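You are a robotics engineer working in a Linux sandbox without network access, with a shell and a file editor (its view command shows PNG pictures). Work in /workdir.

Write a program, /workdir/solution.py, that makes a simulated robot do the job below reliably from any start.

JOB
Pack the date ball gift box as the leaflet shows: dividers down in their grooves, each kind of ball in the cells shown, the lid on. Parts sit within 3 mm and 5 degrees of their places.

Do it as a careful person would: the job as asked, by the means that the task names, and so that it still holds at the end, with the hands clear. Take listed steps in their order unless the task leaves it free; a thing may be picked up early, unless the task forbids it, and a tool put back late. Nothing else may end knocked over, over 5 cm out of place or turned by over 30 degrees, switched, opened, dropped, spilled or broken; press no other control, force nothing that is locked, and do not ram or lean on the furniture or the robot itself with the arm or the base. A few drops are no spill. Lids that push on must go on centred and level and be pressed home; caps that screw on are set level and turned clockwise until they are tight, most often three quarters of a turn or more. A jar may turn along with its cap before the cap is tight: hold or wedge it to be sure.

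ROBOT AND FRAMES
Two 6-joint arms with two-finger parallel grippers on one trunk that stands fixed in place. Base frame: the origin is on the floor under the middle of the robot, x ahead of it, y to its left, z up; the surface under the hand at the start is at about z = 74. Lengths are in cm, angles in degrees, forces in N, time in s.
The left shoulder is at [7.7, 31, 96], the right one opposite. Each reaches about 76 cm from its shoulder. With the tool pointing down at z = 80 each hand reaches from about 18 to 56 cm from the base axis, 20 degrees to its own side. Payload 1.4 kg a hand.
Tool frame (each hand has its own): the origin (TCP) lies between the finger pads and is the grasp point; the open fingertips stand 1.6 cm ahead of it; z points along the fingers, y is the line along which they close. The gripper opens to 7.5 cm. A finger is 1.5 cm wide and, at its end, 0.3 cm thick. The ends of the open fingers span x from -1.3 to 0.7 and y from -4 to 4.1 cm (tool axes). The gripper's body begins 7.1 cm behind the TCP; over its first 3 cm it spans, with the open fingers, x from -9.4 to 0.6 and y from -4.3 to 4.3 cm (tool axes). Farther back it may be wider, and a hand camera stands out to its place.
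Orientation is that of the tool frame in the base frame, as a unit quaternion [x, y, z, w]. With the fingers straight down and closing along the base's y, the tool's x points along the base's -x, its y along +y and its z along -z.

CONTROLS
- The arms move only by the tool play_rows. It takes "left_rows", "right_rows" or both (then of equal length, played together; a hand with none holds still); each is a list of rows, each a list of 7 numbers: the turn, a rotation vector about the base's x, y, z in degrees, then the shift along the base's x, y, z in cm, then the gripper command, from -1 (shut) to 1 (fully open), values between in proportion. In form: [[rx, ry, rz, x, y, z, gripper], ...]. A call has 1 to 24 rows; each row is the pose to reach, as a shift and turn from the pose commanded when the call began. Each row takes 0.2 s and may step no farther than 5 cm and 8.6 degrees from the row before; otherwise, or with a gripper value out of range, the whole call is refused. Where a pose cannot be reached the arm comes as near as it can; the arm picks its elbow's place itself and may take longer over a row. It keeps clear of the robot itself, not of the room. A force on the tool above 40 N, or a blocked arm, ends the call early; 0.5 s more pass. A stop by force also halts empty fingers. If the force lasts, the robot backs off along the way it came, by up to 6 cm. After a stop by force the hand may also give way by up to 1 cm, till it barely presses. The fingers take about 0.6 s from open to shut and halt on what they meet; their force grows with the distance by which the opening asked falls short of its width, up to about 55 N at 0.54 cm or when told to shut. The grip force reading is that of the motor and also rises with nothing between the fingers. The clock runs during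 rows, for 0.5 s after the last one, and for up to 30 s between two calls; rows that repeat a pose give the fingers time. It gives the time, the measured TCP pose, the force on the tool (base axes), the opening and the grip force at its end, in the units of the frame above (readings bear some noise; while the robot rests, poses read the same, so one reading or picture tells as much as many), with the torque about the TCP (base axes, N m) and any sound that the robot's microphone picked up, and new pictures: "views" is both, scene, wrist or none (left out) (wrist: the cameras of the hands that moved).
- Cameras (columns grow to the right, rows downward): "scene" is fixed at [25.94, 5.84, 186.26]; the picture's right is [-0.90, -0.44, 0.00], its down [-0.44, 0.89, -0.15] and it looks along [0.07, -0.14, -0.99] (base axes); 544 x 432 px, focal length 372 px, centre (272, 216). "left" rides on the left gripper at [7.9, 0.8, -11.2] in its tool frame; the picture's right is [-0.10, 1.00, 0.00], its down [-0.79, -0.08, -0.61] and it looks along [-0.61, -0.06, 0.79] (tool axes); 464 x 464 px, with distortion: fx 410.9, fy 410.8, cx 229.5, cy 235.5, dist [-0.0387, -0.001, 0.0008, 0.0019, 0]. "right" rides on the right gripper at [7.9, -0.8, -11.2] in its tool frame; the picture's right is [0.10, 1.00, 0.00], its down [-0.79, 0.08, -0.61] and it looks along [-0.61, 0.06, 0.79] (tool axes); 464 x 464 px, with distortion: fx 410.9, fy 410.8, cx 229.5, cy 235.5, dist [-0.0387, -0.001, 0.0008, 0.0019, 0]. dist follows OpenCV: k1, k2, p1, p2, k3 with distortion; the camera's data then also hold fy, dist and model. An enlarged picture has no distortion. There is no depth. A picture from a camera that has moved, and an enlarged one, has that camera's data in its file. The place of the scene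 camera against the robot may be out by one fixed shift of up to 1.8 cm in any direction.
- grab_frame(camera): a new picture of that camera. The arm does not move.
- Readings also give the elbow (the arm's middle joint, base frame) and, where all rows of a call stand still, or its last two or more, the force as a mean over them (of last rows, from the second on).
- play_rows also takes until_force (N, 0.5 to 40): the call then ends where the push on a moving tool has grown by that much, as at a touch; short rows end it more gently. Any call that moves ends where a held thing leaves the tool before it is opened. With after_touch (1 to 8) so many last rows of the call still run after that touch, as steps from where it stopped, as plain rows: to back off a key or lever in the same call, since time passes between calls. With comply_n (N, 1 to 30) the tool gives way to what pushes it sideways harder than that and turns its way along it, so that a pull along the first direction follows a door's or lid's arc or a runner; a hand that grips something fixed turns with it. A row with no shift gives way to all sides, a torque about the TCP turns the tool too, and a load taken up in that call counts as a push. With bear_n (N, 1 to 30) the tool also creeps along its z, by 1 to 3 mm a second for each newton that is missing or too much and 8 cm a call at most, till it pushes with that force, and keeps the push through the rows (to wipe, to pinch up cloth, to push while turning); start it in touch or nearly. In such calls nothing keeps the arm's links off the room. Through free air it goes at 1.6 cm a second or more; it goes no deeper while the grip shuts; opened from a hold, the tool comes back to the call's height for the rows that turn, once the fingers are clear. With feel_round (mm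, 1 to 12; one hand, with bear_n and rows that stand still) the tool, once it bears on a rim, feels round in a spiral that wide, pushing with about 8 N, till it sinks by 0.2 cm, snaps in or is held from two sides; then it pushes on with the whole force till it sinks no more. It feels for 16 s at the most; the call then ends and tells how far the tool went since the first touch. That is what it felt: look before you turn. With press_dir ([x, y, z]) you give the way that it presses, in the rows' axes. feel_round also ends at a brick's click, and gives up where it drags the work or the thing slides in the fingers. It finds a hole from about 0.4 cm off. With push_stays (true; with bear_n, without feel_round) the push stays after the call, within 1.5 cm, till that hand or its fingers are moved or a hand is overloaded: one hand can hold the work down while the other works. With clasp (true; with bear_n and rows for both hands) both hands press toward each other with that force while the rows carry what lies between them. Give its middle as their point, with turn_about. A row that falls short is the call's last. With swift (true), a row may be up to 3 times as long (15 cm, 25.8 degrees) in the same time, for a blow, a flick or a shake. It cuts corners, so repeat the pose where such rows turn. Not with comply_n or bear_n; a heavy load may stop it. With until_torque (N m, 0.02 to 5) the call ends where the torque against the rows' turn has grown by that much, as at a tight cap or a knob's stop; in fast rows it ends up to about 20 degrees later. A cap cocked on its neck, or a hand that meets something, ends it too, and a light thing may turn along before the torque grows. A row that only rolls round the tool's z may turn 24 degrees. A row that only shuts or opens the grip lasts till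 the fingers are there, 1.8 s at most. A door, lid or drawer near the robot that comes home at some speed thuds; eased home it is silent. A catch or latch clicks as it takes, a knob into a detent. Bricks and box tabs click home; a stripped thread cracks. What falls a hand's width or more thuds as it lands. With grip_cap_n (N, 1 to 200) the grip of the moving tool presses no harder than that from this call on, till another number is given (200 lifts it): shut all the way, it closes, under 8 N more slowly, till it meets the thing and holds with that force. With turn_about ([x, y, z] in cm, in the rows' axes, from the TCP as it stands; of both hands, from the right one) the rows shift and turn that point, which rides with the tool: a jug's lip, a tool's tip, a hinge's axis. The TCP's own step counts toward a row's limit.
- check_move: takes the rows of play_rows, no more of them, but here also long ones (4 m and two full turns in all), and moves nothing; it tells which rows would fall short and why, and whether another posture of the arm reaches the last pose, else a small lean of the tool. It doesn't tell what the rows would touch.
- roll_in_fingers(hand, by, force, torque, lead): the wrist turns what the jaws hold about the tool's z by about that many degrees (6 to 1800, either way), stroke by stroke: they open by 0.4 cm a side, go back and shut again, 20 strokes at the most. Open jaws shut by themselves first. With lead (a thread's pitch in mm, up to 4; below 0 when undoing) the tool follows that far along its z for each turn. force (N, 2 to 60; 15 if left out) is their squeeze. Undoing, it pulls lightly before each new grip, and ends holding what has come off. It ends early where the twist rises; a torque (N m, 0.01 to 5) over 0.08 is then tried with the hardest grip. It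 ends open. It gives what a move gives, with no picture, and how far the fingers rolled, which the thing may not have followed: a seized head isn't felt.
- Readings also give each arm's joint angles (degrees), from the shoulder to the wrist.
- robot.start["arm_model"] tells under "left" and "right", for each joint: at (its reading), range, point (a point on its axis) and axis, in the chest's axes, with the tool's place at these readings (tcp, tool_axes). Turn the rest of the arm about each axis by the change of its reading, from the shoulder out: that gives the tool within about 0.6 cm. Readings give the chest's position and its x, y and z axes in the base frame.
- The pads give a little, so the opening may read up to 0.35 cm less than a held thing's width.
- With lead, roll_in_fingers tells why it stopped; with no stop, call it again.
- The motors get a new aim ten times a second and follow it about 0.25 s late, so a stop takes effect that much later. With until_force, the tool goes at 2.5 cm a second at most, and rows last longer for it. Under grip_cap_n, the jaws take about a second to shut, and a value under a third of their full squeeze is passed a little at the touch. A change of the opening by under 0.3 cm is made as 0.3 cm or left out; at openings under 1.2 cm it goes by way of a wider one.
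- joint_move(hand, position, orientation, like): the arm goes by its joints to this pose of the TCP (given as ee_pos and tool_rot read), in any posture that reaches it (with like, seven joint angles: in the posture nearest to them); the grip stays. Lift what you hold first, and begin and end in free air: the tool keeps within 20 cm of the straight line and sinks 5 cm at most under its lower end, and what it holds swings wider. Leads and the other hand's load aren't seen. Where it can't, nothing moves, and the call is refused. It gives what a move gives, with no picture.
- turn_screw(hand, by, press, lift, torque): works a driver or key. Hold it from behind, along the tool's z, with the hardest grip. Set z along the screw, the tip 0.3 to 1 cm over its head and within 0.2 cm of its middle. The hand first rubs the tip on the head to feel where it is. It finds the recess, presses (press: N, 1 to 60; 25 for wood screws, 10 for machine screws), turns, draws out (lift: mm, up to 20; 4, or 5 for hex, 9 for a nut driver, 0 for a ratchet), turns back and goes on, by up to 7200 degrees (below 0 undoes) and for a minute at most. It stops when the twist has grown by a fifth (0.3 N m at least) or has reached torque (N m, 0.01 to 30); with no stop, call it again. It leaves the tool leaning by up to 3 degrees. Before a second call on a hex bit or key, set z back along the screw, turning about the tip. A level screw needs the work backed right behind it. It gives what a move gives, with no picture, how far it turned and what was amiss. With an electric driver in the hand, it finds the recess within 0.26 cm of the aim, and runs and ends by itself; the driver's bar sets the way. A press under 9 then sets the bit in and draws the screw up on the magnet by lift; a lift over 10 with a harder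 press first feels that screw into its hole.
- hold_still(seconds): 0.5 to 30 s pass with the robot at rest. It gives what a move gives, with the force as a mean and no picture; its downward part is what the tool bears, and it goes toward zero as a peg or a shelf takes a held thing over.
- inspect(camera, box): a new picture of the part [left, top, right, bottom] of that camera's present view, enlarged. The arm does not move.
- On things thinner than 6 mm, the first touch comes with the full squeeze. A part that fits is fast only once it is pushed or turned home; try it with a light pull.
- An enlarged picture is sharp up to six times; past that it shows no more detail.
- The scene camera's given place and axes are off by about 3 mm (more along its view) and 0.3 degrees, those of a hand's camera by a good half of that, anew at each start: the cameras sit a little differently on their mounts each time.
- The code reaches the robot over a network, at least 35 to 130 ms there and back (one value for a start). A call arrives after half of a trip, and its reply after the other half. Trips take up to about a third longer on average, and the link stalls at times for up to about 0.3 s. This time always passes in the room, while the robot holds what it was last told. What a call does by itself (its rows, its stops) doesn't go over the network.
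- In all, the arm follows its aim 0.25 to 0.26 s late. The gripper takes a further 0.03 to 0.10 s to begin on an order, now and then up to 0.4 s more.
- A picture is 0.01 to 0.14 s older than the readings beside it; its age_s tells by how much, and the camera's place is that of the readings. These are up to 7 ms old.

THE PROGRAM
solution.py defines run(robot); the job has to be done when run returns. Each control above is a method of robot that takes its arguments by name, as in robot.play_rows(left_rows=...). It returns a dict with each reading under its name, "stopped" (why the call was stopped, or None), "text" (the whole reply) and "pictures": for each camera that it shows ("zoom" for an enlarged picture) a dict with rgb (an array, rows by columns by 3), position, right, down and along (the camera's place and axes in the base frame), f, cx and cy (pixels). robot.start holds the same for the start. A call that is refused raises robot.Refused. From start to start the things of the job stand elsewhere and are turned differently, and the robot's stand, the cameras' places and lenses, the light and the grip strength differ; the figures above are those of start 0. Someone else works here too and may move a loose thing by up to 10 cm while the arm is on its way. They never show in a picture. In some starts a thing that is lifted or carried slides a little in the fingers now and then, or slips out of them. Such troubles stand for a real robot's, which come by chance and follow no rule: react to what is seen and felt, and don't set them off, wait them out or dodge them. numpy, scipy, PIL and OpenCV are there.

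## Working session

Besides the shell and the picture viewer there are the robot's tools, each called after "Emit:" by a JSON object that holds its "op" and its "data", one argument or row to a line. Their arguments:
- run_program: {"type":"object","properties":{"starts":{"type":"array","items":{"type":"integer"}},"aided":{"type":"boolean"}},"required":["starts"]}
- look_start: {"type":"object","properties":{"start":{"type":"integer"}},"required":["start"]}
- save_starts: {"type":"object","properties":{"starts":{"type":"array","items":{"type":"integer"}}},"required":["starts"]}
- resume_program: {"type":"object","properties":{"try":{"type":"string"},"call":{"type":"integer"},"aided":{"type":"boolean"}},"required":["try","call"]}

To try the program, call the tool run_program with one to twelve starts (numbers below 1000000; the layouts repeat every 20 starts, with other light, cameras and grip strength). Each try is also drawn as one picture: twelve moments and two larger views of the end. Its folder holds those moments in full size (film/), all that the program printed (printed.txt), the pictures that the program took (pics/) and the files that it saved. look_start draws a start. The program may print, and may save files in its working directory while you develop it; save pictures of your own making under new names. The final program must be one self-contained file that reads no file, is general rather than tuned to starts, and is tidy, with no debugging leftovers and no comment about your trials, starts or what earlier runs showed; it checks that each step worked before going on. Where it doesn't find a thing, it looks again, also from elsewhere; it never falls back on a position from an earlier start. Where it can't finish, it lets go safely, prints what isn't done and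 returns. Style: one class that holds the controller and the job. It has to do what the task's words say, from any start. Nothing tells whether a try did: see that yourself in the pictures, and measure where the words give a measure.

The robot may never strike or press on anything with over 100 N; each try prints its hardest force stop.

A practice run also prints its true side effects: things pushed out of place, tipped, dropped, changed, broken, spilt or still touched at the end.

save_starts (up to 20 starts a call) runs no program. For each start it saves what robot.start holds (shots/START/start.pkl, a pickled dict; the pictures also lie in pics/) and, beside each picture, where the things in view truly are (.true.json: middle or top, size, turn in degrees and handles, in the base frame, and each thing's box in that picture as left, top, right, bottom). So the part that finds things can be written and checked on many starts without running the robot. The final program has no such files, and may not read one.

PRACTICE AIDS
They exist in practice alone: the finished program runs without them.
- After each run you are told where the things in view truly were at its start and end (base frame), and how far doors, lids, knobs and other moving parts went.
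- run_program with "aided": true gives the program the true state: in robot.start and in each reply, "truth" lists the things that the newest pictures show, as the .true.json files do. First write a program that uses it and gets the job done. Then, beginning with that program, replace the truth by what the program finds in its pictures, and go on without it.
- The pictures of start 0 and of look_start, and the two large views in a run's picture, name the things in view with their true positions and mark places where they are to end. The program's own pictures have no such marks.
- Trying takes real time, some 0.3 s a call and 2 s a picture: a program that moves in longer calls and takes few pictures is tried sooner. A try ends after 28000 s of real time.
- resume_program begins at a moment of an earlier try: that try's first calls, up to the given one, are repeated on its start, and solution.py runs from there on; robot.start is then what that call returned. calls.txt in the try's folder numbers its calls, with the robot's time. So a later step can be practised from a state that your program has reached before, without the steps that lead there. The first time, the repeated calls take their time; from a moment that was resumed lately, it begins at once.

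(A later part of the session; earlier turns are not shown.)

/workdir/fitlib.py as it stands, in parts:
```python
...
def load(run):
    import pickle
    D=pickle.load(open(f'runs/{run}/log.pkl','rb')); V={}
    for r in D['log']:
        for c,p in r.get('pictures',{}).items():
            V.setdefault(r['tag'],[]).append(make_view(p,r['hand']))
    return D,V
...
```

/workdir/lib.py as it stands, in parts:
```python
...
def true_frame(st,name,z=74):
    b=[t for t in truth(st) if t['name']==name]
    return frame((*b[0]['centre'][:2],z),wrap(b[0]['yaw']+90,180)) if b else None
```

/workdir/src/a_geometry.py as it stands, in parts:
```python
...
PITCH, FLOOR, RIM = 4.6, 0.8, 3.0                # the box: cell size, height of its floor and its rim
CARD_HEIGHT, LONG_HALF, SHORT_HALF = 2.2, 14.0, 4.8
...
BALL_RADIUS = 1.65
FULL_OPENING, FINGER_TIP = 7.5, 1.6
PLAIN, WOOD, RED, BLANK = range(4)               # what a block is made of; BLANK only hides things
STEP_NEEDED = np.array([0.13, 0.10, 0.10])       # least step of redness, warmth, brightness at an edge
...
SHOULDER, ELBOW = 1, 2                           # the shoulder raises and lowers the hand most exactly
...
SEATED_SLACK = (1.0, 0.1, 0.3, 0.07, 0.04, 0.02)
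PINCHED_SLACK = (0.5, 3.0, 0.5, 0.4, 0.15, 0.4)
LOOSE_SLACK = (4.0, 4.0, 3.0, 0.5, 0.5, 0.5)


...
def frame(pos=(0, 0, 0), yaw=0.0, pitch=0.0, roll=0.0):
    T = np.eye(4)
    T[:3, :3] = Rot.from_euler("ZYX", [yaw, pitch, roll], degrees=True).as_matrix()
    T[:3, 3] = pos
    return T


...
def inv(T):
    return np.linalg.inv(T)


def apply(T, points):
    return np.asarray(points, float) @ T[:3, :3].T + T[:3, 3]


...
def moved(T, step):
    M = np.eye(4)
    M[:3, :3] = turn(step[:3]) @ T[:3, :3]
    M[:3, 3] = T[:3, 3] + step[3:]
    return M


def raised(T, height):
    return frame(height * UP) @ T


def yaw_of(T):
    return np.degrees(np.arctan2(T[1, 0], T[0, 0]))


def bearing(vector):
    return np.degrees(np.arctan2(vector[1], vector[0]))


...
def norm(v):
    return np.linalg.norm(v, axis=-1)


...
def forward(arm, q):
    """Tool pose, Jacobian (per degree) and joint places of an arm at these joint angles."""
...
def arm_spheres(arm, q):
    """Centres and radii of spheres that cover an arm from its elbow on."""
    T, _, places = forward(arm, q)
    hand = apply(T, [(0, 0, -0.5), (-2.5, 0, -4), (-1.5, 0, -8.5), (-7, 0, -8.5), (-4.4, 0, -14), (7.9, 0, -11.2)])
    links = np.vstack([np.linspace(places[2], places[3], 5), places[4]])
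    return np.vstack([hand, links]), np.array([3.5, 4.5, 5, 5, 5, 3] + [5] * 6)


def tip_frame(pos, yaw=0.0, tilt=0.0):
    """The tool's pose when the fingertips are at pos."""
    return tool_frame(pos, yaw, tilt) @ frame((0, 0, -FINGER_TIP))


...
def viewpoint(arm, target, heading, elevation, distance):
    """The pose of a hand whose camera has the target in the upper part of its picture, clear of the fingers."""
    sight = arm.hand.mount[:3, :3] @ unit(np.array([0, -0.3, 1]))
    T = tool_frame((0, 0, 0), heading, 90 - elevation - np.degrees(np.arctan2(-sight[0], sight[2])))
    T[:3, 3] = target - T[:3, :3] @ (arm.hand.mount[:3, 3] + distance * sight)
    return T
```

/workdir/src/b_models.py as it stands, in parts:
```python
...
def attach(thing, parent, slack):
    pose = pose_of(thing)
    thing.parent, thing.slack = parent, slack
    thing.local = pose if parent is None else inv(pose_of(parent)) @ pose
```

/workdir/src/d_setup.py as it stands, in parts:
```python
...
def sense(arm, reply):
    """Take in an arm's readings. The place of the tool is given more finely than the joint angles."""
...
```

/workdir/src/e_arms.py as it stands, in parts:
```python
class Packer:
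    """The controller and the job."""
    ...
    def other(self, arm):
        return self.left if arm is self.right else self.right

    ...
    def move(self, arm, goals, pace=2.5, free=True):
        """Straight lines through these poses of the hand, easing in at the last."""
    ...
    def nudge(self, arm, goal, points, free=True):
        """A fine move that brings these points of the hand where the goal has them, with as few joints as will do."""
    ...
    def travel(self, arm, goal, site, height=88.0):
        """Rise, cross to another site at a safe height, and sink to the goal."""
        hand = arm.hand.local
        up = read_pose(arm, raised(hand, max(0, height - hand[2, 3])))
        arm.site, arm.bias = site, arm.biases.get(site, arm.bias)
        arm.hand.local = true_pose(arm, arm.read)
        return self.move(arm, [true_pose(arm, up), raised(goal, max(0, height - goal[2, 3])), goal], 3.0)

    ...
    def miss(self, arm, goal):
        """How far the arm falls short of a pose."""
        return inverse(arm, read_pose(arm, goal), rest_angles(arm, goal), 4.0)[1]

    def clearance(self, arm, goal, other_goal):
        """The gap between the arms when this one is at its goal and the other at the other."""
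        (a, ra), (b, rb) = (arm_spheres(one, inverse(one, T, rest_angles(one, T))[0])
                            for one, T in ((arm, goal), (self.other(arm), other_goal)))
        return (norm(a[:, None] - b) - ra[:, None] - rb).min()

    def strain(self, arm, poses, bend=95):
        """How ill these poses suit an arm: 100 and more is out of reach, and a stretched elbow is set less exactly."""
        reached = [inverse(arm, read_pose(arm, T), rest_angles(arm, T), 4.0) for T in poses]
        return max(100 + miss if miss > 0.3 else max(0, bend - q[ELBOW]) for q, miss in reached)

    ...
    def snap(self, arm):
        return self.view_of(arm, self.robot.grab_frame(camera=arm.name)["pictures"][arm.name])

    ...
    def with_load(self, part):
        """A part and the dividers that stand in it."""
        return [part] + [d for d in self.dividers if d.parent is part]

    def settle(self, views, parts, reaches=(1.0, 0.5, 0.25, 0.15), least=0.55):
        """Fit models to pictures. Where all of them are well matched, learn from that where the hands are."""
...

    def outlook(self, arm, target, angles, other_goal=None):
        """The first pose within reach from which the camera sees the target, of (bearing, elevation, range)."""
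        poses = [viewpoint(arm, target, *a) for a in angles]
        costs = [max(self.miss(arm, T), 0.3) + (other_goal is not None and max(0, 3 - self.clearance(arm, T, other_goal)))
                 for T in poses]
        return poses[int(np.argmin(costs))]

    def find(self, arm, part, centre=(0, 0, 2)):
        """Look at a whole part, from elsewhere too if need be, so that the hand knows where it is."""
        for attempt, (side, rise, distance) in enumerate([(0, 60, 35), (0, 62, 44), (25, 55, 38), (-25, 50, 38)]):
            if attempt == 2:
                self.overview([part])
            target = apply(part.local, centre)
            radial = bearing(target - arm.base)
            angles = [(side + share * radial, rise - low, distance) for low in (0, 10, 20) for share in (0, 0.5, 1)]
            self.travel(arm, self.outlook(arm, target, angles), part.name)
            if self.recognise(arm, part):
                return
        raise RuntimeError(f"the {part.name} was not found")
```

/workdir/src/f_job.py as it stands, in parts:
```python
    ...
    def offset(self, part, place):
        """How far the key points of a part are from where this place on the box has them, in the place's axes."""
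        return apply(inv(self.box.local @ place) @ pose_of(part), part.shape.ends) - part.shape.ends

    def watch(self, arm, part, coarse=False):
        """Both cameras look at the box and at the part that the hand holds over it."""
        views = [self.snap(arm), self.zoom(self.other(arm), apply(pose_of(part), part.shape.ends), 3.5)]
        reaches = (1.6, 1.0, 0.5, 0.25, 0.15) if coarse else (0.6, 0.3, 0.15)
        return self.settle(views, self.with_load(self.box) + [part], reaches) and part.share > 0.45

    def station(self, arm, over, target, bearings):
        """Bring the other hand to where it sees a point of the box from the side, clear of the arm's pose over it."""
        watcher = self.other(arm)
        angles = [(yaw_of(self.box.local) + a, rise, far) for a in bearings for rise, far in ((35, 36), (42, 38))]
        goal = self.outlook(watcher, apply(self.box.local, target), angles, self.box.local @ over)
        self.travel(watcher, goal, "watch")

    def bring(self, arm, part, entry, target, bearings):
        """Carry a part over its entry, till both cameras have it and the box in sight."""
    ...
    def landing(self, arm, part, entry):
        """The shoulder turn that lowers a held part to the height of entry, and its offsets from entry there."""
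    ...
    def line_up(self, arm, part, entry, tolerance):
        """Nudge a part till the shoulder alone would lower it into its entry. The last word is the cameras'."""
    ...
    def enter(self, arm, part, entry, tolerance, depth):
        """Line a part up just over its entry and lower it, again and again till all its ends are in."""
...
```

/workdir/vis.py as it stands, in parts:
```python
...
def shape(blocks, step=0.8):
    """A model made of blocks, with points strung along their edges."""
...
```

```bash
cd /workdir && cat src/f_job.py devtail.py build.py summ.py lib.py
```

```text
    # ------------------------------------------------------------ setting a part into or onto the box

    def offset(self, part, place):
        """How far the key points of a part are from where this place on the box has them, in the place's axes."""
        return apply(inv(self.box.local @ place) @ pose_of(part), part.shape.ends) - part.shape.ends

    def watch(self, arm, part, coarse=False):
        """Both cameras look at the box and at the part that the hand holds over it."""
        views = [self.snap(arm), self.zoom(self.other(arm), apply(pose_of(part), part.shape.ends), 3.5)]
        reaches = (1.6, 1.0, 0.5, 0.25, 0.15) if coarse else (0.6, 0.3, 0.15)
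        return self.settle(views, self.with_load(self.box) + [part], reaches) and part.share > 0.45

    def station(self, arm, over, target, bearings):
        """Bring the other hand to where it sees a point of the box from the side, clear of the arm's pose over it."""
        watcher = self.other(arm)
        angles = [(yaw_of(self.box.local) + a, rise, far) for a in bearings for rise, far in ((35, 36), (42, 38))]
        goal = self.outlook(watcher, apply(self.box.local, target), angles, self.box.local @ over)
        self.travel(watcher, goal, "watch")

    def bring(self, arm, part, entry, target, bearings):
        """Carry a part over its entry, till both cameras have it and the box in sight."""
        for attempt in range(4):
            before, over = self.box.local, raised(entry, 2.5) @ inv(part.local)
            if attempt:
                self.park(arm)
                self.find(self.other(arm), self.box)
                self.station(arm, over, target, np.roll(bearings, 1 - attempt))
                before = self.box.local
            self.travel(arm, self.box.local @ over, "box", max(87, (self.box.local @ over)[2, 3] + 2))
            if not self.holds(arm):
                return False
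            seen = self.recognise(self.other(arm), self.box)
            if seen and norm(gap(before, self.box.local)[3:]) < 1.5 and self.watch(arm, part, True):
                return True
        return False

    def holds(self, arm):
        return arm.hand.width > 0.1

    def landing(self, arm, part, entry):
        """The shoulder turn that lowers a held part to the height of entry, and its offsets from entry there."""
        before, hand = self.offset(part, entry), arm.hand.local
        arm.hand.local = moved(hand, forward(arm, arm.q)[1][:, SHOULDER])
        rate = self.offset(part, entry) - before
        arm.hand.local = hand
        angle = -before[:, 2].mean() / rate[:, 2].mean()
        return angle, before + angle * rate

    def line_up(self, arm, part, entry, tolerance):
        """Nudge a part till the shoulder alone would lower it into its entry. The last word is the cameras'."""
        seen = True
        for patience in range(16):
            angle, error = self.landing(arm, part, entry)
            if not (0.2 < angle < 1.2 and (np.abs(error) < tolerance * (1 + 0.07 * patience)).all()):
                swing_down = forward(arm, arm.q)[1][:, SHOULDER]
                goal = moved(self.box.local @ entry @ inv(part.local), swing_down * 0.5 / swing_down[5])
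                self.nudge(arm, goal, apply(part.local, part.shape.ends))
                seen = False
            elif seen:
                return True
            elif not (seen := self.watch(arm, part)):
                return False
        return seen or self.watch(arm, part)

    def enter(self, arm, part, entry, tolerance, depth):
        """Line a part up just over its entry and lower it, again and again till all its ends are in."""
        for _ in range(8):
            if not self.line_up(arm, part, entry, np.array(tolerance)):
                return False
            per_cm = -1 / forward(arm, arm.q)[1][5, SHOULDER]
            self.sink(arm, self.landing(arm, part, entry)[0] + depth * per_cm)
            if not self.watch(arm, part):
                return False
            heights = self.offset(part, entry)[:, 2]
            if heights.max() < -0.12:
                return True
            self.drive(arm, [arm.q - np.eye(6)[SHOULDER] * (0.5 - heights.mean()) * per_cm * k / 3 for k in (1, 2, 3)], True)
            if not self.watch(arm, part):
                return False
        return False

    def press(self, arm, part, place, point):
        """Push a part down, harder and harder till it is home, then take the push off."""
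        for force in range(6, 35, 4):
            pushed = self.bear(arm, force, apply(pose_of(part), point))
            if not pushed or not self.watch(arm, part) or self.offset(part, place)[:, 2].max() < 0.12:
                break
        self.relax(arm)

    # ------------------------------------------------------------ dividers

    def pinch(self, divider, grasp, stand):
        """Take a divider by its faces where it stands in the rack or the box."""
        arm = self.right
        arm.opening = 2.2
        for height in (3.5, 0):
            self.move(arm, [raised(pose_of(divider) @ grasp, height)])
            if not self.settle([self.snap(arm)], self.with_load(stand), least=0.45) or divider.share < 0.5:
                self.move(arm, [raised(arm.hand.local, 4)])
                return False
        self.grip(arm, 0)
        if not self.holds(arm):
            self.grip(arm, 2.2)
            self.move(arm, [raised(arm.hand.local, 4)])
            return False
        attach(divider, arm.hand, PINCHED_SLACK)
        held = inv(divider.local)
        divider.local = inv(tool_frame(held[:3, 3] * [1, 0, 1], 0, np.degrees(np.arctan2(held[0, 2], -held[2, 2]))))
        return True

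    def set_divider(self, k):
        arm, divider = self.right, self.dividers[k]
        place = frame((0, PITCH * (k - 3), FLOOR)) if k else frame((0, 0, FLOOR), 90)
        entry, target = raised(place, CARD_HEIGHT - 0.05), apply(place, (0 if k else 4, 0, 3))
        bearings = (-70, -55, -40) if k else (-25, -40, -10)
        grasps = [tip_frame((-PITCH / 2, 0, CARD_HEIGHT - 1.15), 0, tilt) for tilt in range(0, 36, 5)]
        costs = [self.strain(arm, [raised(self.box.local @ place @ grasp, h) for h in (2, 5)]) for grasp in grasps]
        grasp = grasps[np.argmin(costs + 2.5 * np.arange(len(costs)))]
        for attempt in range(4):
            self.find(arm, self.rack, (0, -2.5 * RACK_PITCH, 2))
            self.station(arm, raised(entry, 1) @ grasp, target, bearings)
            if self.pinch(divider, grasp, self.rack):
                break
        else:
            raise RuntimeError(f"the {divider.name} could not be taken from the rack")
        self.move(arm, [raised(arm.hand.local, 4)])
        for attempt in range(4):
            if not self.bring(arm, divider, entry, target, bearings):
                raise RuntimeError(f"the {divider.name} was lost on the way")
            if self.enter(arm, divider, entry, (0.05, 0.08, 0.15), 0.45):
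                break
        else:
            raise RuntimeError(f"the {divider.name} did not find its grooves")
        for attempt in range(3):
            self.press(arm, divider, place, (0, 0, 0))
            self.grip(arm, 1.4)
            attach(divider, self.box, LOOSE_SLACK)
            self.move(arm, [raised(arm.hand.local, 5)])
            self.settle([self.snap(arm), self.snap(self.left)], self.with_load(self.box), (0.6, 0.3, 0.15))
            if divider.share > 0.5 and np.abs(self.offset(divider, place)).max() < 0.18:
                divider.slack = SEATED_SLACK
                return
            if not self.pinch(divider, grasp, self.box):
                break
        raise RuntimeError(f"the {divider.name} is not down in its grooves")

    def pack(self):
        self.overview([self.lid, self.rack, self.box])
        self.find(self.left, self.box)
        self.park(self.left)
        self.find(self.right, self.box)
        for k in range(6):
            self.set_divider(k)


def run(robot):
    Packer(robot).pack()


# ---- development harness
import pickle, time, copy, os
np.set_printoptions(precision=2, suppress=True, linewidth=170)
_N = [0]
_P = [None]
def draw(view, parts, k=1):
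    im = cv2.resize(view.rgb.astype(np.uint8), None, fx=k, fy=k, interpolation=cv2.INTER_CUBIC)
    e = edges(aimed(view), parts)
    for p, h, t in zip(e.pixel, e.half, e.tone):
        a, b = ((p - 0.5 * h + .5) * k - .5) * 16, ((p + 0.5 * h + .5) * k - .5) * 16
        cv2.line(im, tuple(a.astype(int)), tuple(b.astype(int)), [(0, 255, 0), (0, 0, 255), (0, 255, 255)][t], 1, cv2.LINE_AA, 4)
    return im
_fit = fit
def fit(views, parts, reaches, *a, **k):
    n = _N[0] = _N[0] + 1
    keep = [v.rgb for v in views]
    for v in views: v.rgb = v.rgb.astype(np.uint8)
    pickle.dump((views, parts, reaches, a, k), open(f'fit{n:03d}.pkl', 'wb'))
    for v, r in zip(views, keep): v.rgb = r
    before = [v.eye.local for v in views]; t = time.process_time()
    out = _fit(views, parts, reaches, *a, **k)
    print(f' fit{n:03d} c{_P[0].robot.n} {time.process_time()-t:.1f}s', ' '.join(f'{p.name[:3]}:{p.found}/{p.share:.2f}' for p in parts[:1]+parts[1:][-1:]),
          *[f'{v.eye.name[0]}={v.share:.2f}{gap(b, v.eye.local)}' for b, v in zip(before, views)])
    cv2.imwrite(f'fit{n:03d}.jpg', np.hstack([draw(v, parts) for v in views if v.rgb.shape[0] == 464])[..., ::-1])
    return out
class Spy:
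    def __init__(s, robot): s.r, s.start, s.Refused, s.n, s.log = robot, robot.start, robot.Refused, 0, []
    def __getattr__(s, name):
        def call(**kw):
            r = getattr(s.r, name)(**kw); s.n += 1
            if r.get('stopped') or 'out of reach' in r['text']: print(' !!', s.n, name, r['stopped'], [l for l in r['text'].split('\n') if 'reach' in l or 'stop' in l])
            s.log.append((name, kw, {k: v for k, v in r.items() if k != 'pictures'}))
            if 'left_ee_pos' in r: s.last = r
            return r
        return call
_drive = Packer.drive
def drive(self, arm, path, free):
    q0 = arm.q; ok = _drive(self, arm, path, free)
    if VERBOSE: print(f'  {arm.name[0]} c{self.robot.n} dq{path[-1]-q0} err{arm.q-path[-1]} xyz{(arm.read-forward(arm,path[-1])[0])[:3,3]}', 'sd', round(arm.sag[1],2), round(arm.drag[1],2))
    return ok
Packer.drive = drive
VERBOSE = True
_offset, _landing, _bear = Packer.offset, Packer.landing, Packer.bear
def offset(self, part, place):
    import sys
    o = _offset(self, part, place); who = sys._getframe(1).f_code.co_name
    if who != 'landing': print(who, o.ravel())
    return o
def landing(self, *a):
    import sys
    r = _landing(self, *a)
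    if sys._getframe(1).f_code.co_name == 'line_up': print('align', round(r[0], 2), r[1].ravel())
    return r
def bear(self, arm, force, point):
    r = _bear(self, arm, force, point); print('bear', force, np.array(self.robot.last[arm.name + '_ft_force'])); return r
Packer.offset, Packer.landing, Packer.bear = offset, landing, bear
def keep(P, tag, view):
    v = copy.deepcopy(view); v.rgb = v.rgb.astype(np.uint8)
    pickle.dump(v, open(f'view_{tag}_{P.robot.n:03d}.pkl', 'wb'))
def checkpoint(P):
    r, P.robot = P.robot, None
    pickle.dump((vars(P), _N[0]), open(f'state{r.n:03d}.pkl', 'wb')); P.robot = r
    print('== checkpoint', r.n)
def wrapped(name):
    f = getattr(Packer, name)
    def g(self, *a, **k):
        checkpoint(self); print('==', name, *[x for x in a if isinstance(x, (int, str, tuple))])
        return f(self, *a, **k)
    setattr(Packer, name, g)
for _n in CHECKS:
    if hasattr(Packer, _n): wrapped(_n)
def run(robot):
    import sys
    out, sys.stdout = sys.stdout, open('dev.txt', 'w', buffering=1)
    spy = Spy(robot)
    try:
        if RESUME:
            P = _P[0] = Packer.__new__(Packer); state, _N[0] = pickle.load(open(RESUME, 'rb')); vars(P).update(state); P.robot = spy
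            spy.n = int(RESUME[-7:-4])
        else:
            P = _P[0] = Packer(spy)
        exec(SCRIPT) if SCRIPT else P.pack()
    except Exception as e:
        import traceback; traceback.print_exc(file=sys.stdout); print('FAILED', repr(e), file=out)
    finally:
        pickle.dump(spy.log, open('log.pkl', 'wb'))
        sys.stdout = out
        print('cpu', round(time.process_time()), 'calls', spy.n)
"""python3 build.py [final] [resume=path] [script=code]"""
import sys,glob
src=''.join(open(f).read() for f in sorted(glob.glob('/workdir/src/*.py')))
o=dict(a.split('=',1) if '=' in a else (a,True) for a in sys.argv[1:])
if 'final' not in o:
    src+=f"\nRESUME={o.get('resume')!r}\nSCRIPT={o.get('script')!r}\nCHECKS=['set_divider','place_ball','close_lid','read_key','survey']\n"+open('/workdir/devtail.py').read()
    if 'quiet' in o: src+="\nVERBOSE=False\n"
open('/workdir/solution.py','w').write(src)
compile(src,'solution.py','exec'); print(len(src.split('\n')),'lines')
"""python3 summ.py run... : one line per step"""
import sys,re,glob
for a in sys.argv[1:]:
  for d in sorted(glob.glob(f'/workdir/runs/{int(a):03d}_*')):
    try: t=open(d+'/dev.txt').read()
    except Exception: continue
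    print(d.split('/')[-1])
    for m,body in zip(re.findall(r'== checkpoint (\d+)\n== (.*)',t),re.split(r'== checkpoint \d+\n',t)[1:]):
        L=body.split('\n'); c=lambda p: sum(l.startswith(p) for l in L)
        b=[l.split()[1] for l in L if l.startswith('bear')]
        last=[l for l in L if l.startswith(('set_divider [','close_lid ['))]
        print(f'  c{m[0]} {m[1]}: fits {c(" fit")} align {c("align")} plunges {c("enter")} bear {",".join(b)} stops {c(" !!")}',re.sub(' +',' ',last[-1][last[-1].index('['):]) if last else '')
    if 'Traceback' in t: print('  ',t.strip().split('\n')[-1])
import sys,time,pickle,json,glob,copy
for f in sorted(glob.glob('/workdir/src/[a-d]*.py')): exec(open(f).read())
np.set_printoptions(precision=2,suppress=True,linewidth=170)
def draw(view, parts, k=1):
    im = cv2.resize(view.rgb.astype(np.uint8), None, fx=k, fy=k, interpolation=cv2.INTER_CUBIC)
    e = edges(aimed(view), parts)
    for p, h, t in zip(e.pixel, e.half, e.tone):
        a, b = ((p - 0.5 * h + .5) * k - .5) * 16, ((p + 0.5 * h + .5) * k - .5) * 16
        cv2.line(im, tuple(a.astype(int)), tuple(b.astype(int)), [(0, 255, 0), (0, 0, 255), (0, 255, 255)][t], 1, cv2.LINE_AA, 4)
    return im
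def loadfit(run,n):
    views,parts,reaches,a,k=pickle.load(open(glob.glob(f'/workdir/runs/{run:03d}_*/fit{n:03d}.pkl')[0],'rb'))
    for v in views: v.rgb=v.rgb.astype(np.float32)
    return views,parts,reaches
def save(ims,cols=3,out='/workdir/v/m.png',scale=1):
    h=max(i.shape[0] for i in ims);w=max(i.shape[1] for i in ims);rows=-(-len(ims)//cols)
    W=np.zeros((h*rows,w*cols,3),np.uint8)
    for k,i in enumerate(ims): W[h*(k//cols):h*(k//cols)+i.shape[0],w*(k%cols):w*(k%cols)+i.shape[1]]=np.clip(i,0,255) if i.ndim==3 else i[...,None]
    if scale!=1: W=cv2.resize(W,None,fx=scale,fy=scale,interpolation=cv2.INTER_AREA)
    cv2.imwrite(out,W[...,::-1])
def truth(st):
    things=[]
    for f in sorted(glob.glob(f'/workdir/shots/{st}/pics/*.true.json')):
        for t in json.load(open(f))['things']:
            if not any(t['name']==u['name'] and t['centre']==u['centre'] for u in things): things.append(t)
    return things
def true_frame(st,name,z=74):
    b=[t for t in truth(st) if t['name']==name]
    return frame((*b[0]['centre'][:2],z),wrap(b[0]['yaw']+90,180)) if b else None
```

```bash
cd /workdir && python3 summ.py 20; grep -n ' !!' runs/020_start6/dev.txt | cut -c1-260 | awk 'NR<=6 || NR%25==0'; grep -n '== ' runs/020_start6/dev.txt; cat /tmp/s1.txt
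```

```text
020_start11
  c10 set_divider 0: fits 30 align 13 plunges 1 bear 6,10,14,0,6,0,6,0 stops 0 [-0.04 -0.06 -0.25 -0.04 -0.05 0.06]
   RuntimeError: the long divider is not down in its grooves
020_start6
  c12 set_divider 0: fits 18 align 8 plunges 1 bear 6,10,14,0 stops 0 [-0.07 0.02 0.02 -0.07 -0. -0.01]
  c56 set_divider 1: fits 22 align 9 plunges 1 bear 6,10,14,0,6,0 stops 0 [-0.12 -0.09 0. -0.12 -0.04 0.01]
  c116 set_divider 2: fits 27 align 7 plunges 1 bear 6,10,14,18,0,6,0,6,0 stops 0 [-0.13 -0.07 -0. -0.13 -0.06 0.01]
  c188 set_divider 3: fits 23 align 8 plunges 1 bear 6,10,14,18,0,6,0 stops 0 [-0.08 -0.05 -0.01 -0.08 -0.05 0.01]
  c248 set_divider 4: fits 47 align 135 plunges 9 bear 6,10,14,0 stops 164 
   RuntimeError: the short divider is not down in its grooves
302: !! 258 play_rows None ['right hand out of reach, approached as far as the arm can: row 15 (row 15: the arm would meet the other arm; short by 0.5 cm and 0.0 degrees)']
310: !! 262 play_rows None ['right hand out of reach, approached as far as the arm can: row 1 (row 1: the arm would meet the other arm; short by 2.5 cm and 1.0 degrees)']
313: !! 263 play_rows None ['right hand out of reach, approached as far as the arm can: row 1 (row 1: the arm would meet the other arm; short by 2.3 cm and 1.0 degrees)']
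316: !! 264 play_rows None ['right hand out of reach, approached as far as the arm can: row 1 (row 1: the arm would meet the other arm; short by 2.4 cm and 1.0 degrees)']
319: !! 265 play_rows None ['right hand out of reach, approached as far as the arm can: row 1 (row 1: the arm would meet the other arm; short by 2.5 cm and 1.0 degrees)']
322: !! 266 play_rows None ['right hand out of reach, approached as far as the arm can: row 1 (row 1: the arm would meet the other arm; short by 2.5 cm and 1.0 degrees)']
379: !! 291 play_rows None ['right hand out of reach, approached as far as the arm can: row 1 (row 1: the arm would meet the other arm; short by 2.5 cm and 1.0 degrees)']
454: !! 322 play_rows None ['right hand out of reach, approached as far as the arm can: row 1 (row 1: the arm would meet the other arm; short by 2.6 cm and 1.0 degrees)']
529: !! 353 play_rows None ['right hand out of reach, approached as far as the arm can: row 1 (row 1: the arm would meet the other arm; short by 2.5 cm and 1.0 degrees)']
602: !! 386 play_rows None ['right hand out of reach, approached as far as the arm can: row 1 (row 1: the arm would meet the other arm; short by 2.8 cm and 4.0 degrees)']
679: !! 421 play_rows None ['right hand out of reach, approached as far as the arm can: row 1 (row 1: the arm would meet the other arm; short by 2.4 cm and 1.0 degrees)']
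754: !! 452 play_rows None ['right hand out of reach, approached as far as the arm can: row 1 (row 1: the arm would meet the other arm; short by 2.5 cm and 1.0 degrees)']
17:== checkpoint 12
18:== set_divider 0
72:== checkpoint 56
73:== set_divider 1
142:== checkpoint 116
143:== set_divider 2
220:== checkpoint 188
221:== set_divider 3
289:== checkpoint 248
290:== set_divider 4
P.pack()
P.park(P.right)
for (x,y) in ((38,20),(38,40),(50,30)):
    P.travel(P.left, P.outlook(P.left, np.array([x,y,76.]), [(0,65,36),(0,58,38),(0,50,40)]), 'tray'); keep(P,'tray',P.snap(P.left))
P.park(P.left)
P.find(P.right, P.lid, (0,0,4))
t=apply(P.lid.local,(16,0,12))
P.travel(P.right, P.outlook(P.right, t, [(0,25,40),(0,25,45)]), 'leaflet', 95); keep(P,'leaflet',P.snap(P.right))
```

```bash
cd /workdir && sed -n 289,325p runs/020_start6/dev.txt | cut -c1-230; cat > an13.py <<'E'
from lib import *
log=pickle.load(open('runs/020_start6/log.pkl','rb'))
S=pickle.load(open('runs/020_start6/state248.pkl','rb'))[0]
L,R=S['left'],S['right']
for n in (60,130,200,257,258,262,291):
    for m in range(n-1,0,-1):
        if 'left_ee_pos' in log[m][2]: break
    r=log[m][2]
    sense(L,r);sense(R,r)
    (a,ra),(b,rb)=arm_spheres(L,L.q),arm_spheres(R,R.q)
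    D=norm(a[:,None]-b)-ra[:,None]-rb
    i,j=np.unravel_index(D.argmin(),D.shape)
    print(n,'clear',D.min().round(1),i,j,a[i],b[j],'L',L.read[:3,3],L.q,'R',R.read[:3,3],R.q)
E
python3 an13.py; ls runs/020_start6 | grep -v fit | head -20
```

```text
== checkpoint 248
== set_divider 4
  r c249 dq[-45.28 -35.52  12.26  28.27 -26.16 -49.59] err[ 0.27 -0.66  0.18 -0.3  -0.2   0.52] xyz[0.   0.23 0.21] sd -0.02 0.85
 fit102 c250 0.0s rac:74/0.97 sho:21/0.68 r=0.88[ 1.15 -0.    0.01 -0.18 -0.15  0.12]
 fit103 c250 0.0s rac:54/0.70 sho:15/0.47 r=0.62[ 1.22  0.87 -0.04  0.45 -0.19  0.26]
 fit104 c250 0.0s rac:46/0.58 sho:8/0.27 r=0.43[-1.46  1.65  0.58 -0.28  0.6   0.65]
 fit105 c250 0.0s rac:74/0.97 sho:23/0.72 r=0.87[-0.26 -0.12 -0.09 -0.01  0.11 -0.06]
  l c251 dq[-7.37  0.41  0.28  4.81 -1.2  -8.23] err[ 0.25 -0.03 -0.01  0.28  0.    0.13] xyz[-0.15 -0.13  0.01] sd 0.03 0.7
  r c252 dq[ -0.35   7.49  39.46 -70.63  14.14  -8.99] err[-0.17  0.44 -0.16  0.43 -0.51 -0.02] xyz[-0.16  0.02 -0.25] sd -0.16 0.76
 fit106 c253 0.0s rac:42/0.95 sho:20/0.80 r=0.87[-0.91  0.57  0.05  0.11 -0.1  -0.12]
  r c254 dq[  0.26   7.53   3.14 -11.98   0.22   0.55] err[ 0.16 -0.34  0.12 -0.25  0.18  0.03] xyz[0.1  0.06 0.18] sd -0.05 0.83
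 fit107 c255 0.0s rac:36/0.90 sho:10/0.53 r=0.76[-0.04  0.02 -0.31  0.09 -0.17  0.04]
  r c257 dq[ 0.   -9.82 -2.65 12.47 -0.    0.  ] err[-0.03 -0.08  0.16 -0.07 -0.08 -0.1 ] xyz[-0.06 -0.01 -0.02] sd -0.02 0.81
 !! 258 play_rows None ['right hand out of reach, approached as far as the arm can: row 15 (row 15: the arm would meet the other arm; short by 0.5 cm and 0.0 degrees)']
  r c258 dq[ 49.89  36.56 -60.41  42.13  17.83  61.49] err[-0.62 -4.97 -4.05  8.8   0.05 -0.88] xyz[ 0.24 -0.68  5.2 ] sd -0.02 0.81
 fit108 c259 0.1s box:203/0.76 sho:10/0.33 l=0.64[ 0.07  0.06 -0.26  0.05  0.01 -0.03]
 fit109 c259 0.1s box:152/0.57 sho:0/0.00 l=0.48[ 0.08 -0.03 -0.2   0.25 -0.34 -0.06]
 fit110 c259 0.1s box:147/0.48 sho:2/0.07 l=0.43[ 0.32 -0.27  1.45 -0.28 -0.46 -0.04]
 fit111 c259 0.0s box:206/0.77 sho:7/0.23 l=0.65[-0.03 -0.03 -0.01 -0.    0.   -0.01]
 fit112 c261 0.2s box:290/0.77 sho:49/0.89 r=0.83[-0.25 -0.16 -0.15  0.09 -0.02 -0.05] l=0.69[ 0.03  0.04 -0.   -0.   -0.    0.01]
align 9.47 [-0.39 -2.18  0.3  -0.38 -2.19 -0.3 ]
 !! 262 play_rows None ['right hand out of reach, approached as far as the arm can: row 1 (row 1: the arm would meet the other arm; short by 2.5 cm and 1.0 degrees)']
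  r c262 dq[ 0.68  9.5   0.   -4.79  0.    0.97] err[-0.61 -9.44 -0.07  4.78  0.08 -0.92] xyz[ 0.46 -0.32  7.17] sd -0.02 0.81
align 9.47 [-0.4  -2.13  0.29 -0.39 -2.14 -0.29]
 !! 263 play_rows None ['right hand out of reach, approached as far as the arm can: row 1 (row 1: the arm would meet the other arm; short by 2.3 cm and 1.0 degrees)']
  r c263 dq[ 0.64  9.49  0.   -4.71  0.    0.94] err[-0.64 -9.48 -0.01  4.7  -0.   -0.94] xyz[ 0.46 -0.31  7.17] sd -0.02 0.81
align 9.47 [-0.4  -2.12  0.29 -0.39 -2.13 -0.29]
 !! 264 play_rows None ['right hand out of reach, approached as far as the arm can: row 1 (row 1: the arm would meet the other arm; short by 2.4 cm and 1.0 degrees)']
  r c264 dq[ 0.63  9.48  0.   -4.69  0.    0.94] err[-0.63 -9.48  0.    4.69  0.   -0.94] xyz[ 0.46 -0.31  7.17] sd -0.02 0.81
align 9.47 [-0.4  -2.12  0.29 -0.39 -2.13 -0.29]
 !! 265 play_rows None ['right hand out of reach, approached as far as the arm can: row 1 (row 1: the arm would meet the other arm; short by 2.5 cm and 1.0 degrees)']
  r c265 dq[ 0.63  9.48  0.   -4.69  0.    0.94] err[-0.63 -9.48 -0.01  4.68 -0.   -0.94] xyz[ 0.46 -0.3   7.17] sd -0.02 0.81
align 9.47 [-0.4  -2.11  0.29 -0.39 -2.11 -0.29]
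 !! 266 play_rows None ['right hand out of reach, approached as far as the arm can: row 1 (row 1: the arm would meet the other arm; short by 2.5 cm and 1.0 degrees)']
  r c266 dq[ 0.63  9.48  0.   -4.67  0.    0.94] err[-0.63 -9.48  0.    4.67  0.   -0.94] xyz[ 0.46 -0.3   7.17] sd -0.02 0.81
align 9.47 [-0.4  -2.11  0.29 -0.39 -2.11 -0.29]
 !! 267 play_rows None ['right hand out of reach, approached as far as the arm can: row 1 (row 1: the arm would meet the other arm; short by 2.5 cm and 1.0 degrees)']
60 clear 20.6 3 11 [ 36.22  10.74 103.75] [ 43.13 -18.7   99.19] L [35.3  11.62 92.81] [ 23.56   6.11 111.95  42.74  61.27 -47.49] R [ 38.23 -19.95  81.32] [ 16.91  24.19 114.17  31.38  93.79  17.7 ]
130 clear 2.9 3 11 [ 36.71  15.32 104.32] [ 36.47   3.07 100.16] L [35.83 15.97 93.36] [ 15.13   4.38 112.52  47.73  57.78 -56.29] R [36.14  0.27 82.16] [ 47.35  34.23  96.48  35.41 107.68  54.2 ]
200 clear 3.2 3 11 [ 36.5   19.26 104.82] [32.51  7.72 99.88] L [35.82 19.82 93.84] [  7.76   2.92 112.83  52.68  55.71 -65.19] R [35.44  4.39 82.3 ] [ 54.91  36.42  94.32  32.31 117.6   60.5 ]
257 clear 38.1 3 11 [ 36.08  22.93 104.48] [ 34.31 -24.92  99.77] L [35.21 23.45 93.52] [  0.6    3.2  113.05  57.85  54.4  -73.39] R [ 37.51 -28.57  81.8 ] [ 10.16   5.22 146.66  -7.23 105.32   3.2 ]
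258 clear 2.8 3 11 [ 36.08  22.95 104.47] [ 30.5   11.45 104.61] L [35.2  23.46 93.51] [  0.58   3.2  113.07  57.85  54.4  -73.39] R [35.06  7.76 87.51] [ 59.42  36.81  82.2   43.69 123.19  63.8 ]
262 clear 2.8 3 11 [ 36.09  22.94 104.43] [ 30.49  11.46 104.63] L [35.21 23.45 93.47] [  0.6    3.28 113.08  57.8   54.4  -73.4 ] R [35.06  7.78 87.53] [ 59.43  36.82  82.14  43.73 123.19  63.8 ]
291 clear 2.7 3 11 [ 36.07  22.97 104.39] [ 30.45  11.55 104.62] L [35.15 23.46 93.43] [  0.52   3.34 113.13  57.9   54.3  -73.4 ] R [35.02  7.88 87.52] [ 59.54  36.94  81.96  43.79 123.2   63.89]
calls.txt
dev.txt
film
film.png
log.pkl
pics
printed.txt
solution.py
state012.pkl
state056.pkl
state116.pkl
state188.pkl
state248.pkl
```

```bash
cd /workdir && grep -v '^  [rl] ' runs/020_start11/dev.txt | tail -32 | cut -c1-200; grep -B1 '^set_divider' runs/020_start6/dev.txt | cut -c1-160
```

```text
set_divider [-0.02  0.07 -0.25 -0.03  0.02  0.07]
 fit029 c66 0.0s box:86/0.56 lon:53/0.88 r=0.65[ 3.61 -0.46 -0.21 -0.09 -0.38  0.23]
 fit030 c68 0.0s box:100/0.78 lon:29/0.83 r=0.79[-3.67  0.56  0.13  0.08  0.25 -0.11]
bear 6 [0.8 0.1 4.2]
 fit031 c72 0.1s box:417/0.83 lon:109/0.86 r=0.85[-0.19 -0.3   0.28  0.12  0.02  0.03] l=0.83[-0.01  0.05  0.21  0.09 -0.02  0.01]
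press [-0.08  0.03  0.02 -0.08 -0.11 -0.03]
bear 0 [-0.6 -1.  -0.2]
 fit032 c77 0.1s box:448/0.78 lon:112/0.83 r=0.79[ 0.    0.2  -0.02 -0.01  0.06 -0.1 ] l=0.79[ 0.01 -0.06  0.03 -0.01 -0.01 -0.03]
set_divider [-0.04  0.   -0.23 -0.04 -0.08  0.06]
 fit033 c79 0.0s box:112/0.73 lon:46/0.90 r=0.77[-0.09 -0.07 -0.05 -0.   -0.07  0.09]
 fit034 c81 0.0s box:103/0.79 lon:29/0.83 r=0.80[ 0.05  0.23  0.17 -0.06  0.09 -0.01]
bear 6 [-0.4  0.   4.4]
 fit035 c85 0.1s box:411/0.83 lon:105/0.83 r=0.82[-0.06 -0.35  0.01  0.16 -0.04  0.01] l=0.83[-0.01  0.02 -0.    0.09  0.01  0.  ]
press [-0.07 -0.04  0.02 -0.07 -0.04 -0.03]
bear 0 [-0.5  0.3  0.5]
 fit036 c90 0.1s box:448/0.78 lon:106/0.81 r=0.79[ 0.1   0.06 -0.09 -0.    0.   -0.11] l=0.79[-0.01 -0.03  0.02 -0.01  0.   -0.  ]
set_divider [-0.04 -0.06 -0.25 -0.04 -0.05  0.06]
 fit037 c92 0.0s box:88/0.57 lon:56/0.92 r=0.67[ 3.65  0.   -0.03  0.02 -0.32  0.29]
 fit038 c94 0.0s box:105/0.81 lon:29/0.83 r=0.81[-3.55  0.12  0.    0.    0.22 -0.22]
Traceback (most recent call last):
  File "solution.py", line 1065, in run
    exec(SCRIPT) if SCRIPT else P.pack()
    ~~~~^^^^^^^^
  File "<string>", line 1, in <module>
  File "solution.py", line 973, in pack
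    self.set_divider(k)
    ~~~~~~~~~~~~~~~~^^^
  File "solution.py", line 1051, in g
    return f(self, *a, **k)
  File "solution.py", line 965, in set_divider
    raise RuntimeError(f"the {divider.name} is not down in its grooves")
RuntimeError: the long divider is not down in its grooves
 fit029 c56 0.1s box:518/0.82 lon:110/0.72 r=0.85[-0.88  0.56 -0.02 -0.24 -0.18 -0.32] l=0.78[-0.02 -0.03  0.02  0.05  0.03 -0.03]
set_divider [-0.07  0.02  0.02 -0.07 -0.   -0.01]
--
 fit047 c103 0.1s box:336/0.86 sho:35/0.69 r=0.86[-0.21  0.34 -0.06 -0.07 -0.1  -0.21] l=0.77[-0.08 -0.06 -0.01  0.02  0.02 -0.06]
set_divider [ 0.26 -0.1   0.01  0.26 -0.1  -0.  ]
--
 fit051 c116 0.1s box:343/0.84 sho:37/0.73 r=0.84[-0.14  0.14  0.11 -0.12  0.05 -0.12] l=0.76[-0.12 -0.11  0.    0.01 -0.01 -0.07]
set_divider [-0.12 -0.09  0.   -0.12 -0.04  0.01]
--
 fit070 c162 0.1s box:371/0.82 sho:38/0.75 r=0.77[-0.3   0.83  0.12 -0.32 -0.06 -0.39] l=0.76[-0.07 -0.08  0.01  0.06 -0.   -0.06]
set_divider [ 0.26 -0.06  0.    0.26 -0.07  0.02]
--
 fit074 c175 0.1s box:375/0.84 sho:35/0.70 r=0.81[-0.02  0.19  0.16 -0.15  0.08 -0.14] l=0.77[-0.05 -0.04 -0.02  0.02 -0.04 -0.02]
set_divider [ 0.25 -0.06  0.01  0.25 -0.09  0.01]
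--
 fit078 c188 0.1s box:370/0.83 sho:39/0.78 r=0.82[-0.02  0.16  0.1  -0.15  0.05 -0.17] l=0.76[-0.07 -0.09 -0.01  0.02 -0.   -0.05]
set_divider [-0.13 -0.07 -0.   -0.13 -0.06  0.01]
--
 fit097 c235 0.1s box:339/0.79 sho:31/0.63 r=0.77[-0.41  0.95  0.18 -0.35 -0.08 -0.41] l=0.71[-0.08 -0.23 -0.    0.03  0.01 -0.08]
set_divider [ 0.26 -0.08 -0.01  0.26 -0.09  0.01]
--
 fit101 c248 0.1s box:331/0.81 sho:31/0.62 r=0.80[-0.01  0.26  0.12 -0.11  0.   -0.16] l=0.72[-0.07 -0.19 -0.01 -0.02 -0.   -0.05]
set_divider [-0.08 -0.05 -0.01 -0.08 -0.05  0.01]
```

```bash
cd /workdir && python3 - <<'E'
import re
p='src/e_arms.py'; s=open(p).read()
old=s[s.index("    def outlook("):s.index("    def find(")]
new='''    def outlook(self, arm, target, angles, others=()):
        """The first pose, of (bearing, elevation, range), that sees the target, clear of the other hand's poses."""
        options = []
        for heading, elevation, distance in angles:
            T = viewpoint(arm, target, heading, elevation, distance)
            crowding = max([0] + [ARM_GAP - self.clearance(arm, T, other) for other in others])
            options.append((max(self.miss(arm, T) - 0.3, 0) + crowding, T))
            if options[-1][0] == 0:
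                break
        return min(options, key=lambda option: option[0])[1]

'''
s=s.replace(old,new); open(p,'w').write(s)
p='src/a_geometry.py'; s=open(p).read()
s=s.replace("FULL_OPENING, FINGER_TIP = 7.5, 1.6\n","FULL_OPENING, FINGER_TIP, ARM_GAP = 7.5, 1.6, 6.0\n")
s=s.replace("LOOSE_SLACK = (4.0, 4.0, 3.0, 0.5, 0.5, 0.5)\n","GROOVED_SLACK = (1.0, 2.0, 0.3, 0.07, 0.06, 0.5)\n")
open(p,'w').write(s)
p='src/f_job.py'; s=open(p).read()
old=s[s.index("    def station("):s.index("    def bring(")]
new='''    def station(self, arm, over, target, bearings):
        """Bring the other hand to where it sees a point of the box from the side, clear of the arm's pose over it."""
        watcher, stands = self.other(arm), ((35, 36), (42, 38), (35, 42), (42, 46))
        angles = [(yaw_of(self.box.local) + a, rise, far) for a in bearings for rise, far in stands]
        others = [raised(self.box.local @ over, height) for height in (-2, 8)]
        self.travel(watcher, self.outlook(watcher, apply(self.box.local, target), angles, others), "watch")

'''
s=s.replace(old,new)
old=s[s.index("    def line_up("):s.index("    def enter(")]
new='''    def line_up(self, arm, part, entry, tolerance):
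        """Nudge a part till the shoulder alone would lower it into its entry. The last word is the cameras'."""
        seen = True
        for patience in range(24):
            angle, error = self.landing(arm, part, entry)
            if not (0.2 < angle < 1.2 and (np.abs(error) < tolerance * (1 + 0.07 * patience)).all()):
                swing_down = forward(arm, arm.q)[1][:, SHOULDER]
                goal = moved(self.box.local @ entry @ inv(part.local), swing_down * 0.5 / swing_down[5])
                seen = False
                if not self.nudge(arm, goal, apply(part.local, part.shape.ends)):
                    break
            elif seen:
                return True
            elif not (seen := self.watch(arm, part)):
                break
        return False

'''
s=s.replace(old,new)
s=s.replace('''            attach(divider, self.box, LOOSE_SLACK)
            self.move(arm, [raised(arm.hand.local, 5)])
            self.settle([self.snap(arm), self.snap(self.left)], self.with_load(self.box), (0.6, 0.3, 0.15))
            if divider.share > 0.5 and np.abs(self.offset(divider, place)).max() < 0.18:
                divider.slack = SEATED_SLACK
                return
''','''            attach(divider, self.box, GROOVED_SLACK)
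            divider.local[:2, 3] = place[:2, 3]
            self.move(arm, [raised(arm.hand.local, 5)])
            self.settle([self.snap(arm), self.snap(self.left)], self.with_load(self.box), (0.6, 0.3, 0.15))
            if divider.share > 0.5 and self.offset(divider, place)[:, 2].max() < 0.2:
                divider.local, divider.slack = place, SEATED_SLACK
                return
''')
open(p,'w').write(s)
E
cat > an14.py <<'E'
import sys
sys.argv=['x']
import pickle,glob,numpy as np
exec(''.join(open(f).read() for f in sorted(glob.glob('/workdir/src/*.py'))))
import json
np.set_printoptions(precision=1,suppress=True,linewidth=170)
def truth(st):
    things=[]
    for f in sorted(glob.glob(f'/workdir/shots/{st}/pics/*.true.json')):
        for t in json.load(open(f))['things']:
            if not any(t['name']==u['name'] and t['centre']==u['centre'] for u in things): things.append(t)
    return things
def packer(st):
    P=Packer(Bag(start=pickle.load(open(f'/workdir/shots/{st}/start.pkl','rb'))))
    return P
if __name__=='__main__':
  print(sorted({t['name'] for t in truth(0)}))
E
python3 an14.py; cat an12.py | head -40
```

```text
['coconut ball', 'long divider', 'pistachio ball', 'plain date ball', 'sesame ball', 'short divider', 'wooden gift box']
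from lib import *
allD=pickle.load(open('v/bias.pkl','rb'))
for run,(arms,out) in allD.items():
    for name,D in out.items():
        arm=arms[name]; E=[]
        for q,T,_ in D:
            R=forward(arm,q)[0]; b=swing(arm,R).T@gap(R,T); dq=inverse(arm,T,q,-9)[0]-q
            for q2,T2,_ in D:
                if np.abs(q-q2).max()<20: continue
                R2=forward(arm,q2)[0]
                e=[gap(P,T2) for P in (moved(R2,swing(arm,R2)@b),forward(arm,q2+dq)[0])]
                E.append([norm(e[0][:3]),norm(e[0][3:5]),e[0][5],norm(e[1][:3]),norm(e[1][3:5]),e[1][5]])
        if E: print(run,name,len(E),np.sqrt((np.array(E)**2).mean(0)),np.abs(E).max(0))
```

```bash
cd /workdir && cat >> lib.py <<'E'
def packer(st):
    for f in sorted(glob.glob('/workdir/src/[e-z]*.py'))[:0]: pass
    exec(''.join(open(f).read() for f in sorted(glob.glob('/workdir/src/[e-z]*.py'))),globals())
    P=Packer(Bag(start=pickle.load(open(f'/workdir/shots/{st}/start.pkl','rb'))))
    P.box.local=true_frame(st,'wooden gift box')
    return P
E
cat > an14.py <<'E'
from lib import *
for st in range(20):
    try: P=packer(st)
    except Exception as e: print(st,e); continue
    if P.box.local is None: print(st,'no box'); continue
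    row=[]
    for k in range(6):
        arm=P.right
        place = frame((0, PITCH * (k - 3), FLOOR)) if k else frame((0, 0, FLOOR), 90)
        entry, target = raised(place, CARD_HEIGHT - 0.05), apply(place, (0 if k else 4, 0, 3))
        bearings = (-70, -55, -40) if k else (-25, -40, -10)
        grasps = [tip_frame((-PITCH / 2, 0, CARD_HEIGHT - 1.15), 0, tilt) for tilt in range(0, 36, 5)]
        costs = [P.strain(arm, [raised(P.box.local @ place @ grasp, h) for h in (2, 5)]) for grasp in grasps]
        i=np.argmin(costs + 2.5 * np.arange(len(costs))); grasp = grasps[i]
        got=[]
        P.travel=lambda a,g,s: got.append(g)
        over=raised(entry,1)@grasp
        P.station(arm,over,target,bearings)
        T=got[0]; cam=T@P.left.hand.mount; d=apply(P.box.local,target)-cam[:3,3]
        row.append(f'[t{5*i} b{bearing(d)-yaw_of(P.box.local):.0f} d{norm(d):.0f} m{P.miss(P.left,T):.1f} c{min(P.clearance(P.left,T,raised(P.box.local@over,h)) for h in (-2,3,8)):.0f}]')
    print(st,*row)
E
time python3 an14.py
```

```text
0 [t0 b-27 d42 m0.0 c7] [t0 b-72 d42 m0.0 c10] [t0 b-72 d42 m0.0 c11] [t5 b-72 d42 m0.0 c11] [t10 b-72 d42 m0.0 c10] [t15 b-72 d42 m0.0 c9]
1 [t0 b-28 d36 m0.0 c7] [t0 b-73 d36 m0.0 c6] [t0 b-73 d42 m0.0 c11] [t0 b-73 d42 m0.0 c10] [t10 b-73 d42 m0.0 c8] [t25 b-73 d42 m0.0 c6]
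2 [t20 b-27 d36 m0.0 c8] [t0 b-72 d36 m0.0 c6] [t10 b-72 d42 m0.0 c9] [t20 b-72 d42 m0.0 c7] [t35 b-72 d42 m0.0 c6] [t35 b-72 d42 m0.0 c6]
3 [t15 b-27 d36 m0.0 c8] [t5 b-72 d42 m0.0 c11] [t5 b-72 d42 m0.0 c11] [t15 b-72 d42 m0.0 c9] [t20 b-72 d42 m0.0 c8] [t30 b-72 d42 m0.0 c7]
4 [t10 b-27 d36 m0.0 c7] [t0 b-72 d36 m0.0 c6] [t5 b-72 d42 m0.0 c11] [t10 b-72 d42 m0.0 c10] [t15 b-72 d42 m0.0 c9] [t20 b-72 d42 m0.0 c8]
5 [t15 b-27 d36 m0.0 c8] [t0 b-72 d36 m0.0 c6] [t5 b-72 d42 m0.0 c10] [t10 b-72 d42 m0.0 c9] [t20 b-72 d42 m0.0 c7] [t30 b-72 d42 m0.0 c7]
6 [t35 b-28 d36 m0.0 c10] [t15 b-73 d42 m0.0 c8] [t25 b-73 d42 m0.0 c7] [t35 b-73 d42 m0.0 c6] [t35 b-73 d42 m0.0 c6] [t35 b-73 d42 m0.0 c6]
7 [t20 b-27 d36 m0.0 c8] [t5 b-72 d42 m0.0 c10] [t10 b-72 d42 m0.0 c9] [t20 b-72 d42 m0.0 c8] [t30 b-72 d42 m0.0 c7] [t35 b-72 d42 m0.0 c7]
8 [t0 b-28 d36 m0.0 c7] [t0 b-73 d42 m0.0 c11] [t0 b-73 d42 m0.0 c10] [t0 b-73 d42 m0.0 c10] [t10 b-73 d42 m0.0 c8] [t30 b-73 d42 m0.0 c6]
9 [t0 b-27 d36 m0.0 c7] [t0 b-72 d36 m0.0 c6] [t0 b-72 d36 m0.0 c6] [t0 b-72 d42 m0.0 c10] [t0 b-72 d42 m0.0 c10] [t10 b-72 d42 m0.0 c8]
10 [t0 b-27 d42 m0.0 c10] [t0 b-72 d36 m0.0 c6] [t0 b-72 d36 m0.0 c6] [t0 b-72 d36 m0.0 c6] [t0 b-72 d36 m0.0 c6] [t0 b-72 d42 m0.0 c11]
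11 [t0 b-27 d36 m0.0 c6] [t0 b-72 d36 m0.0 c6] [t0 b-72 d36 m0.0 c6] [t0 b-72 d42 m0.0 c11] [t5 b-72 d42 m0.0 c9] [t20 b-72 d42 m0.0 c7]
12 [t0 b-27 d36 m0.0 c6] [t0 b-72 d36 m0.0 c7] [t0 b-72 d36 m0.0 c7] [t0 b-72 d36 m0.0 c6] [t0 b-72 d42 m0.0 c11] [t10 b-72 d42 m0.0 c8]
13 [t30 b-28 d36 m0.0 c9] [t10 b-73 d42 m0.0 c10] [t15 b-73 d42 m0.0 c9] [t25 b-73 d42 m0.0 c7] [t35 b-73 d42 m0.0 c7] [t35 b-73 d42 m0.0 c7]
14 [t20 b-27 d36 m0.0 c8] [t0 b-72 d36 m0.0 c6] [t10 b-72 d42 m0.0 c9] [t20 b-72 d42 m0.0 c7] [t30 b-72 d42 m0.0 c7] [t35 b-72 d42 m0.0 c6]
15 [t0 b-28 d42 m0.0 c10] [t0 b-73 d36 m0.0 c7] [t0 b-73 d36 m0.0 c7] [t0 b-73 d36 m0.0 c6] [t0 b-73 d36 m0.0 c6] [t5 b-73 d42 m0.0 c10]
16 [t20 b-28 d36 m0.0 c8] [t5 b-73 d42 m0.0 c11] [t10 b-73 d42 m0.0 c10] [t15 b-73 d42 m0.0 c9] [t20 b-73 d42 m0.0 c8] [t25 b-73 d42 m0.0 c7]
17 [t0 b-27 d42 m0.0 c10] [t0 b-72 d36 m0.0 c6] [t0 b-72 d36 m0.0 c6] [t0 b-72 d36 m0.0 c6] [t10 b-72 d42 m0.0 c9] [t20 b-72 d42 m0.0 c7]
18 [t0 b-28 d42 m0.0 c9] [t0 b-73 d36 m0.0 c6] [t0 b-73 d36 m0.0 c7] [t0 b-73 d36 m0.0 c7] [t0 b-73 d36 m0.0 c6] [t5 b-73 d42 m0.0 c10]
19 [t20 b-28 d36 m0.0 c8] [t0 b-73 d42 m0.0 c11] [t10 b-73 d42 m0.0 c9] [t25 b-73 d42 m0.0 c7] [t35 b-73 d42 m0.0 c6] [t35 b-73 d42 m0.5 c6]
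real	0m6.470s
user	0m6.608s
sys	0m0.056s
```

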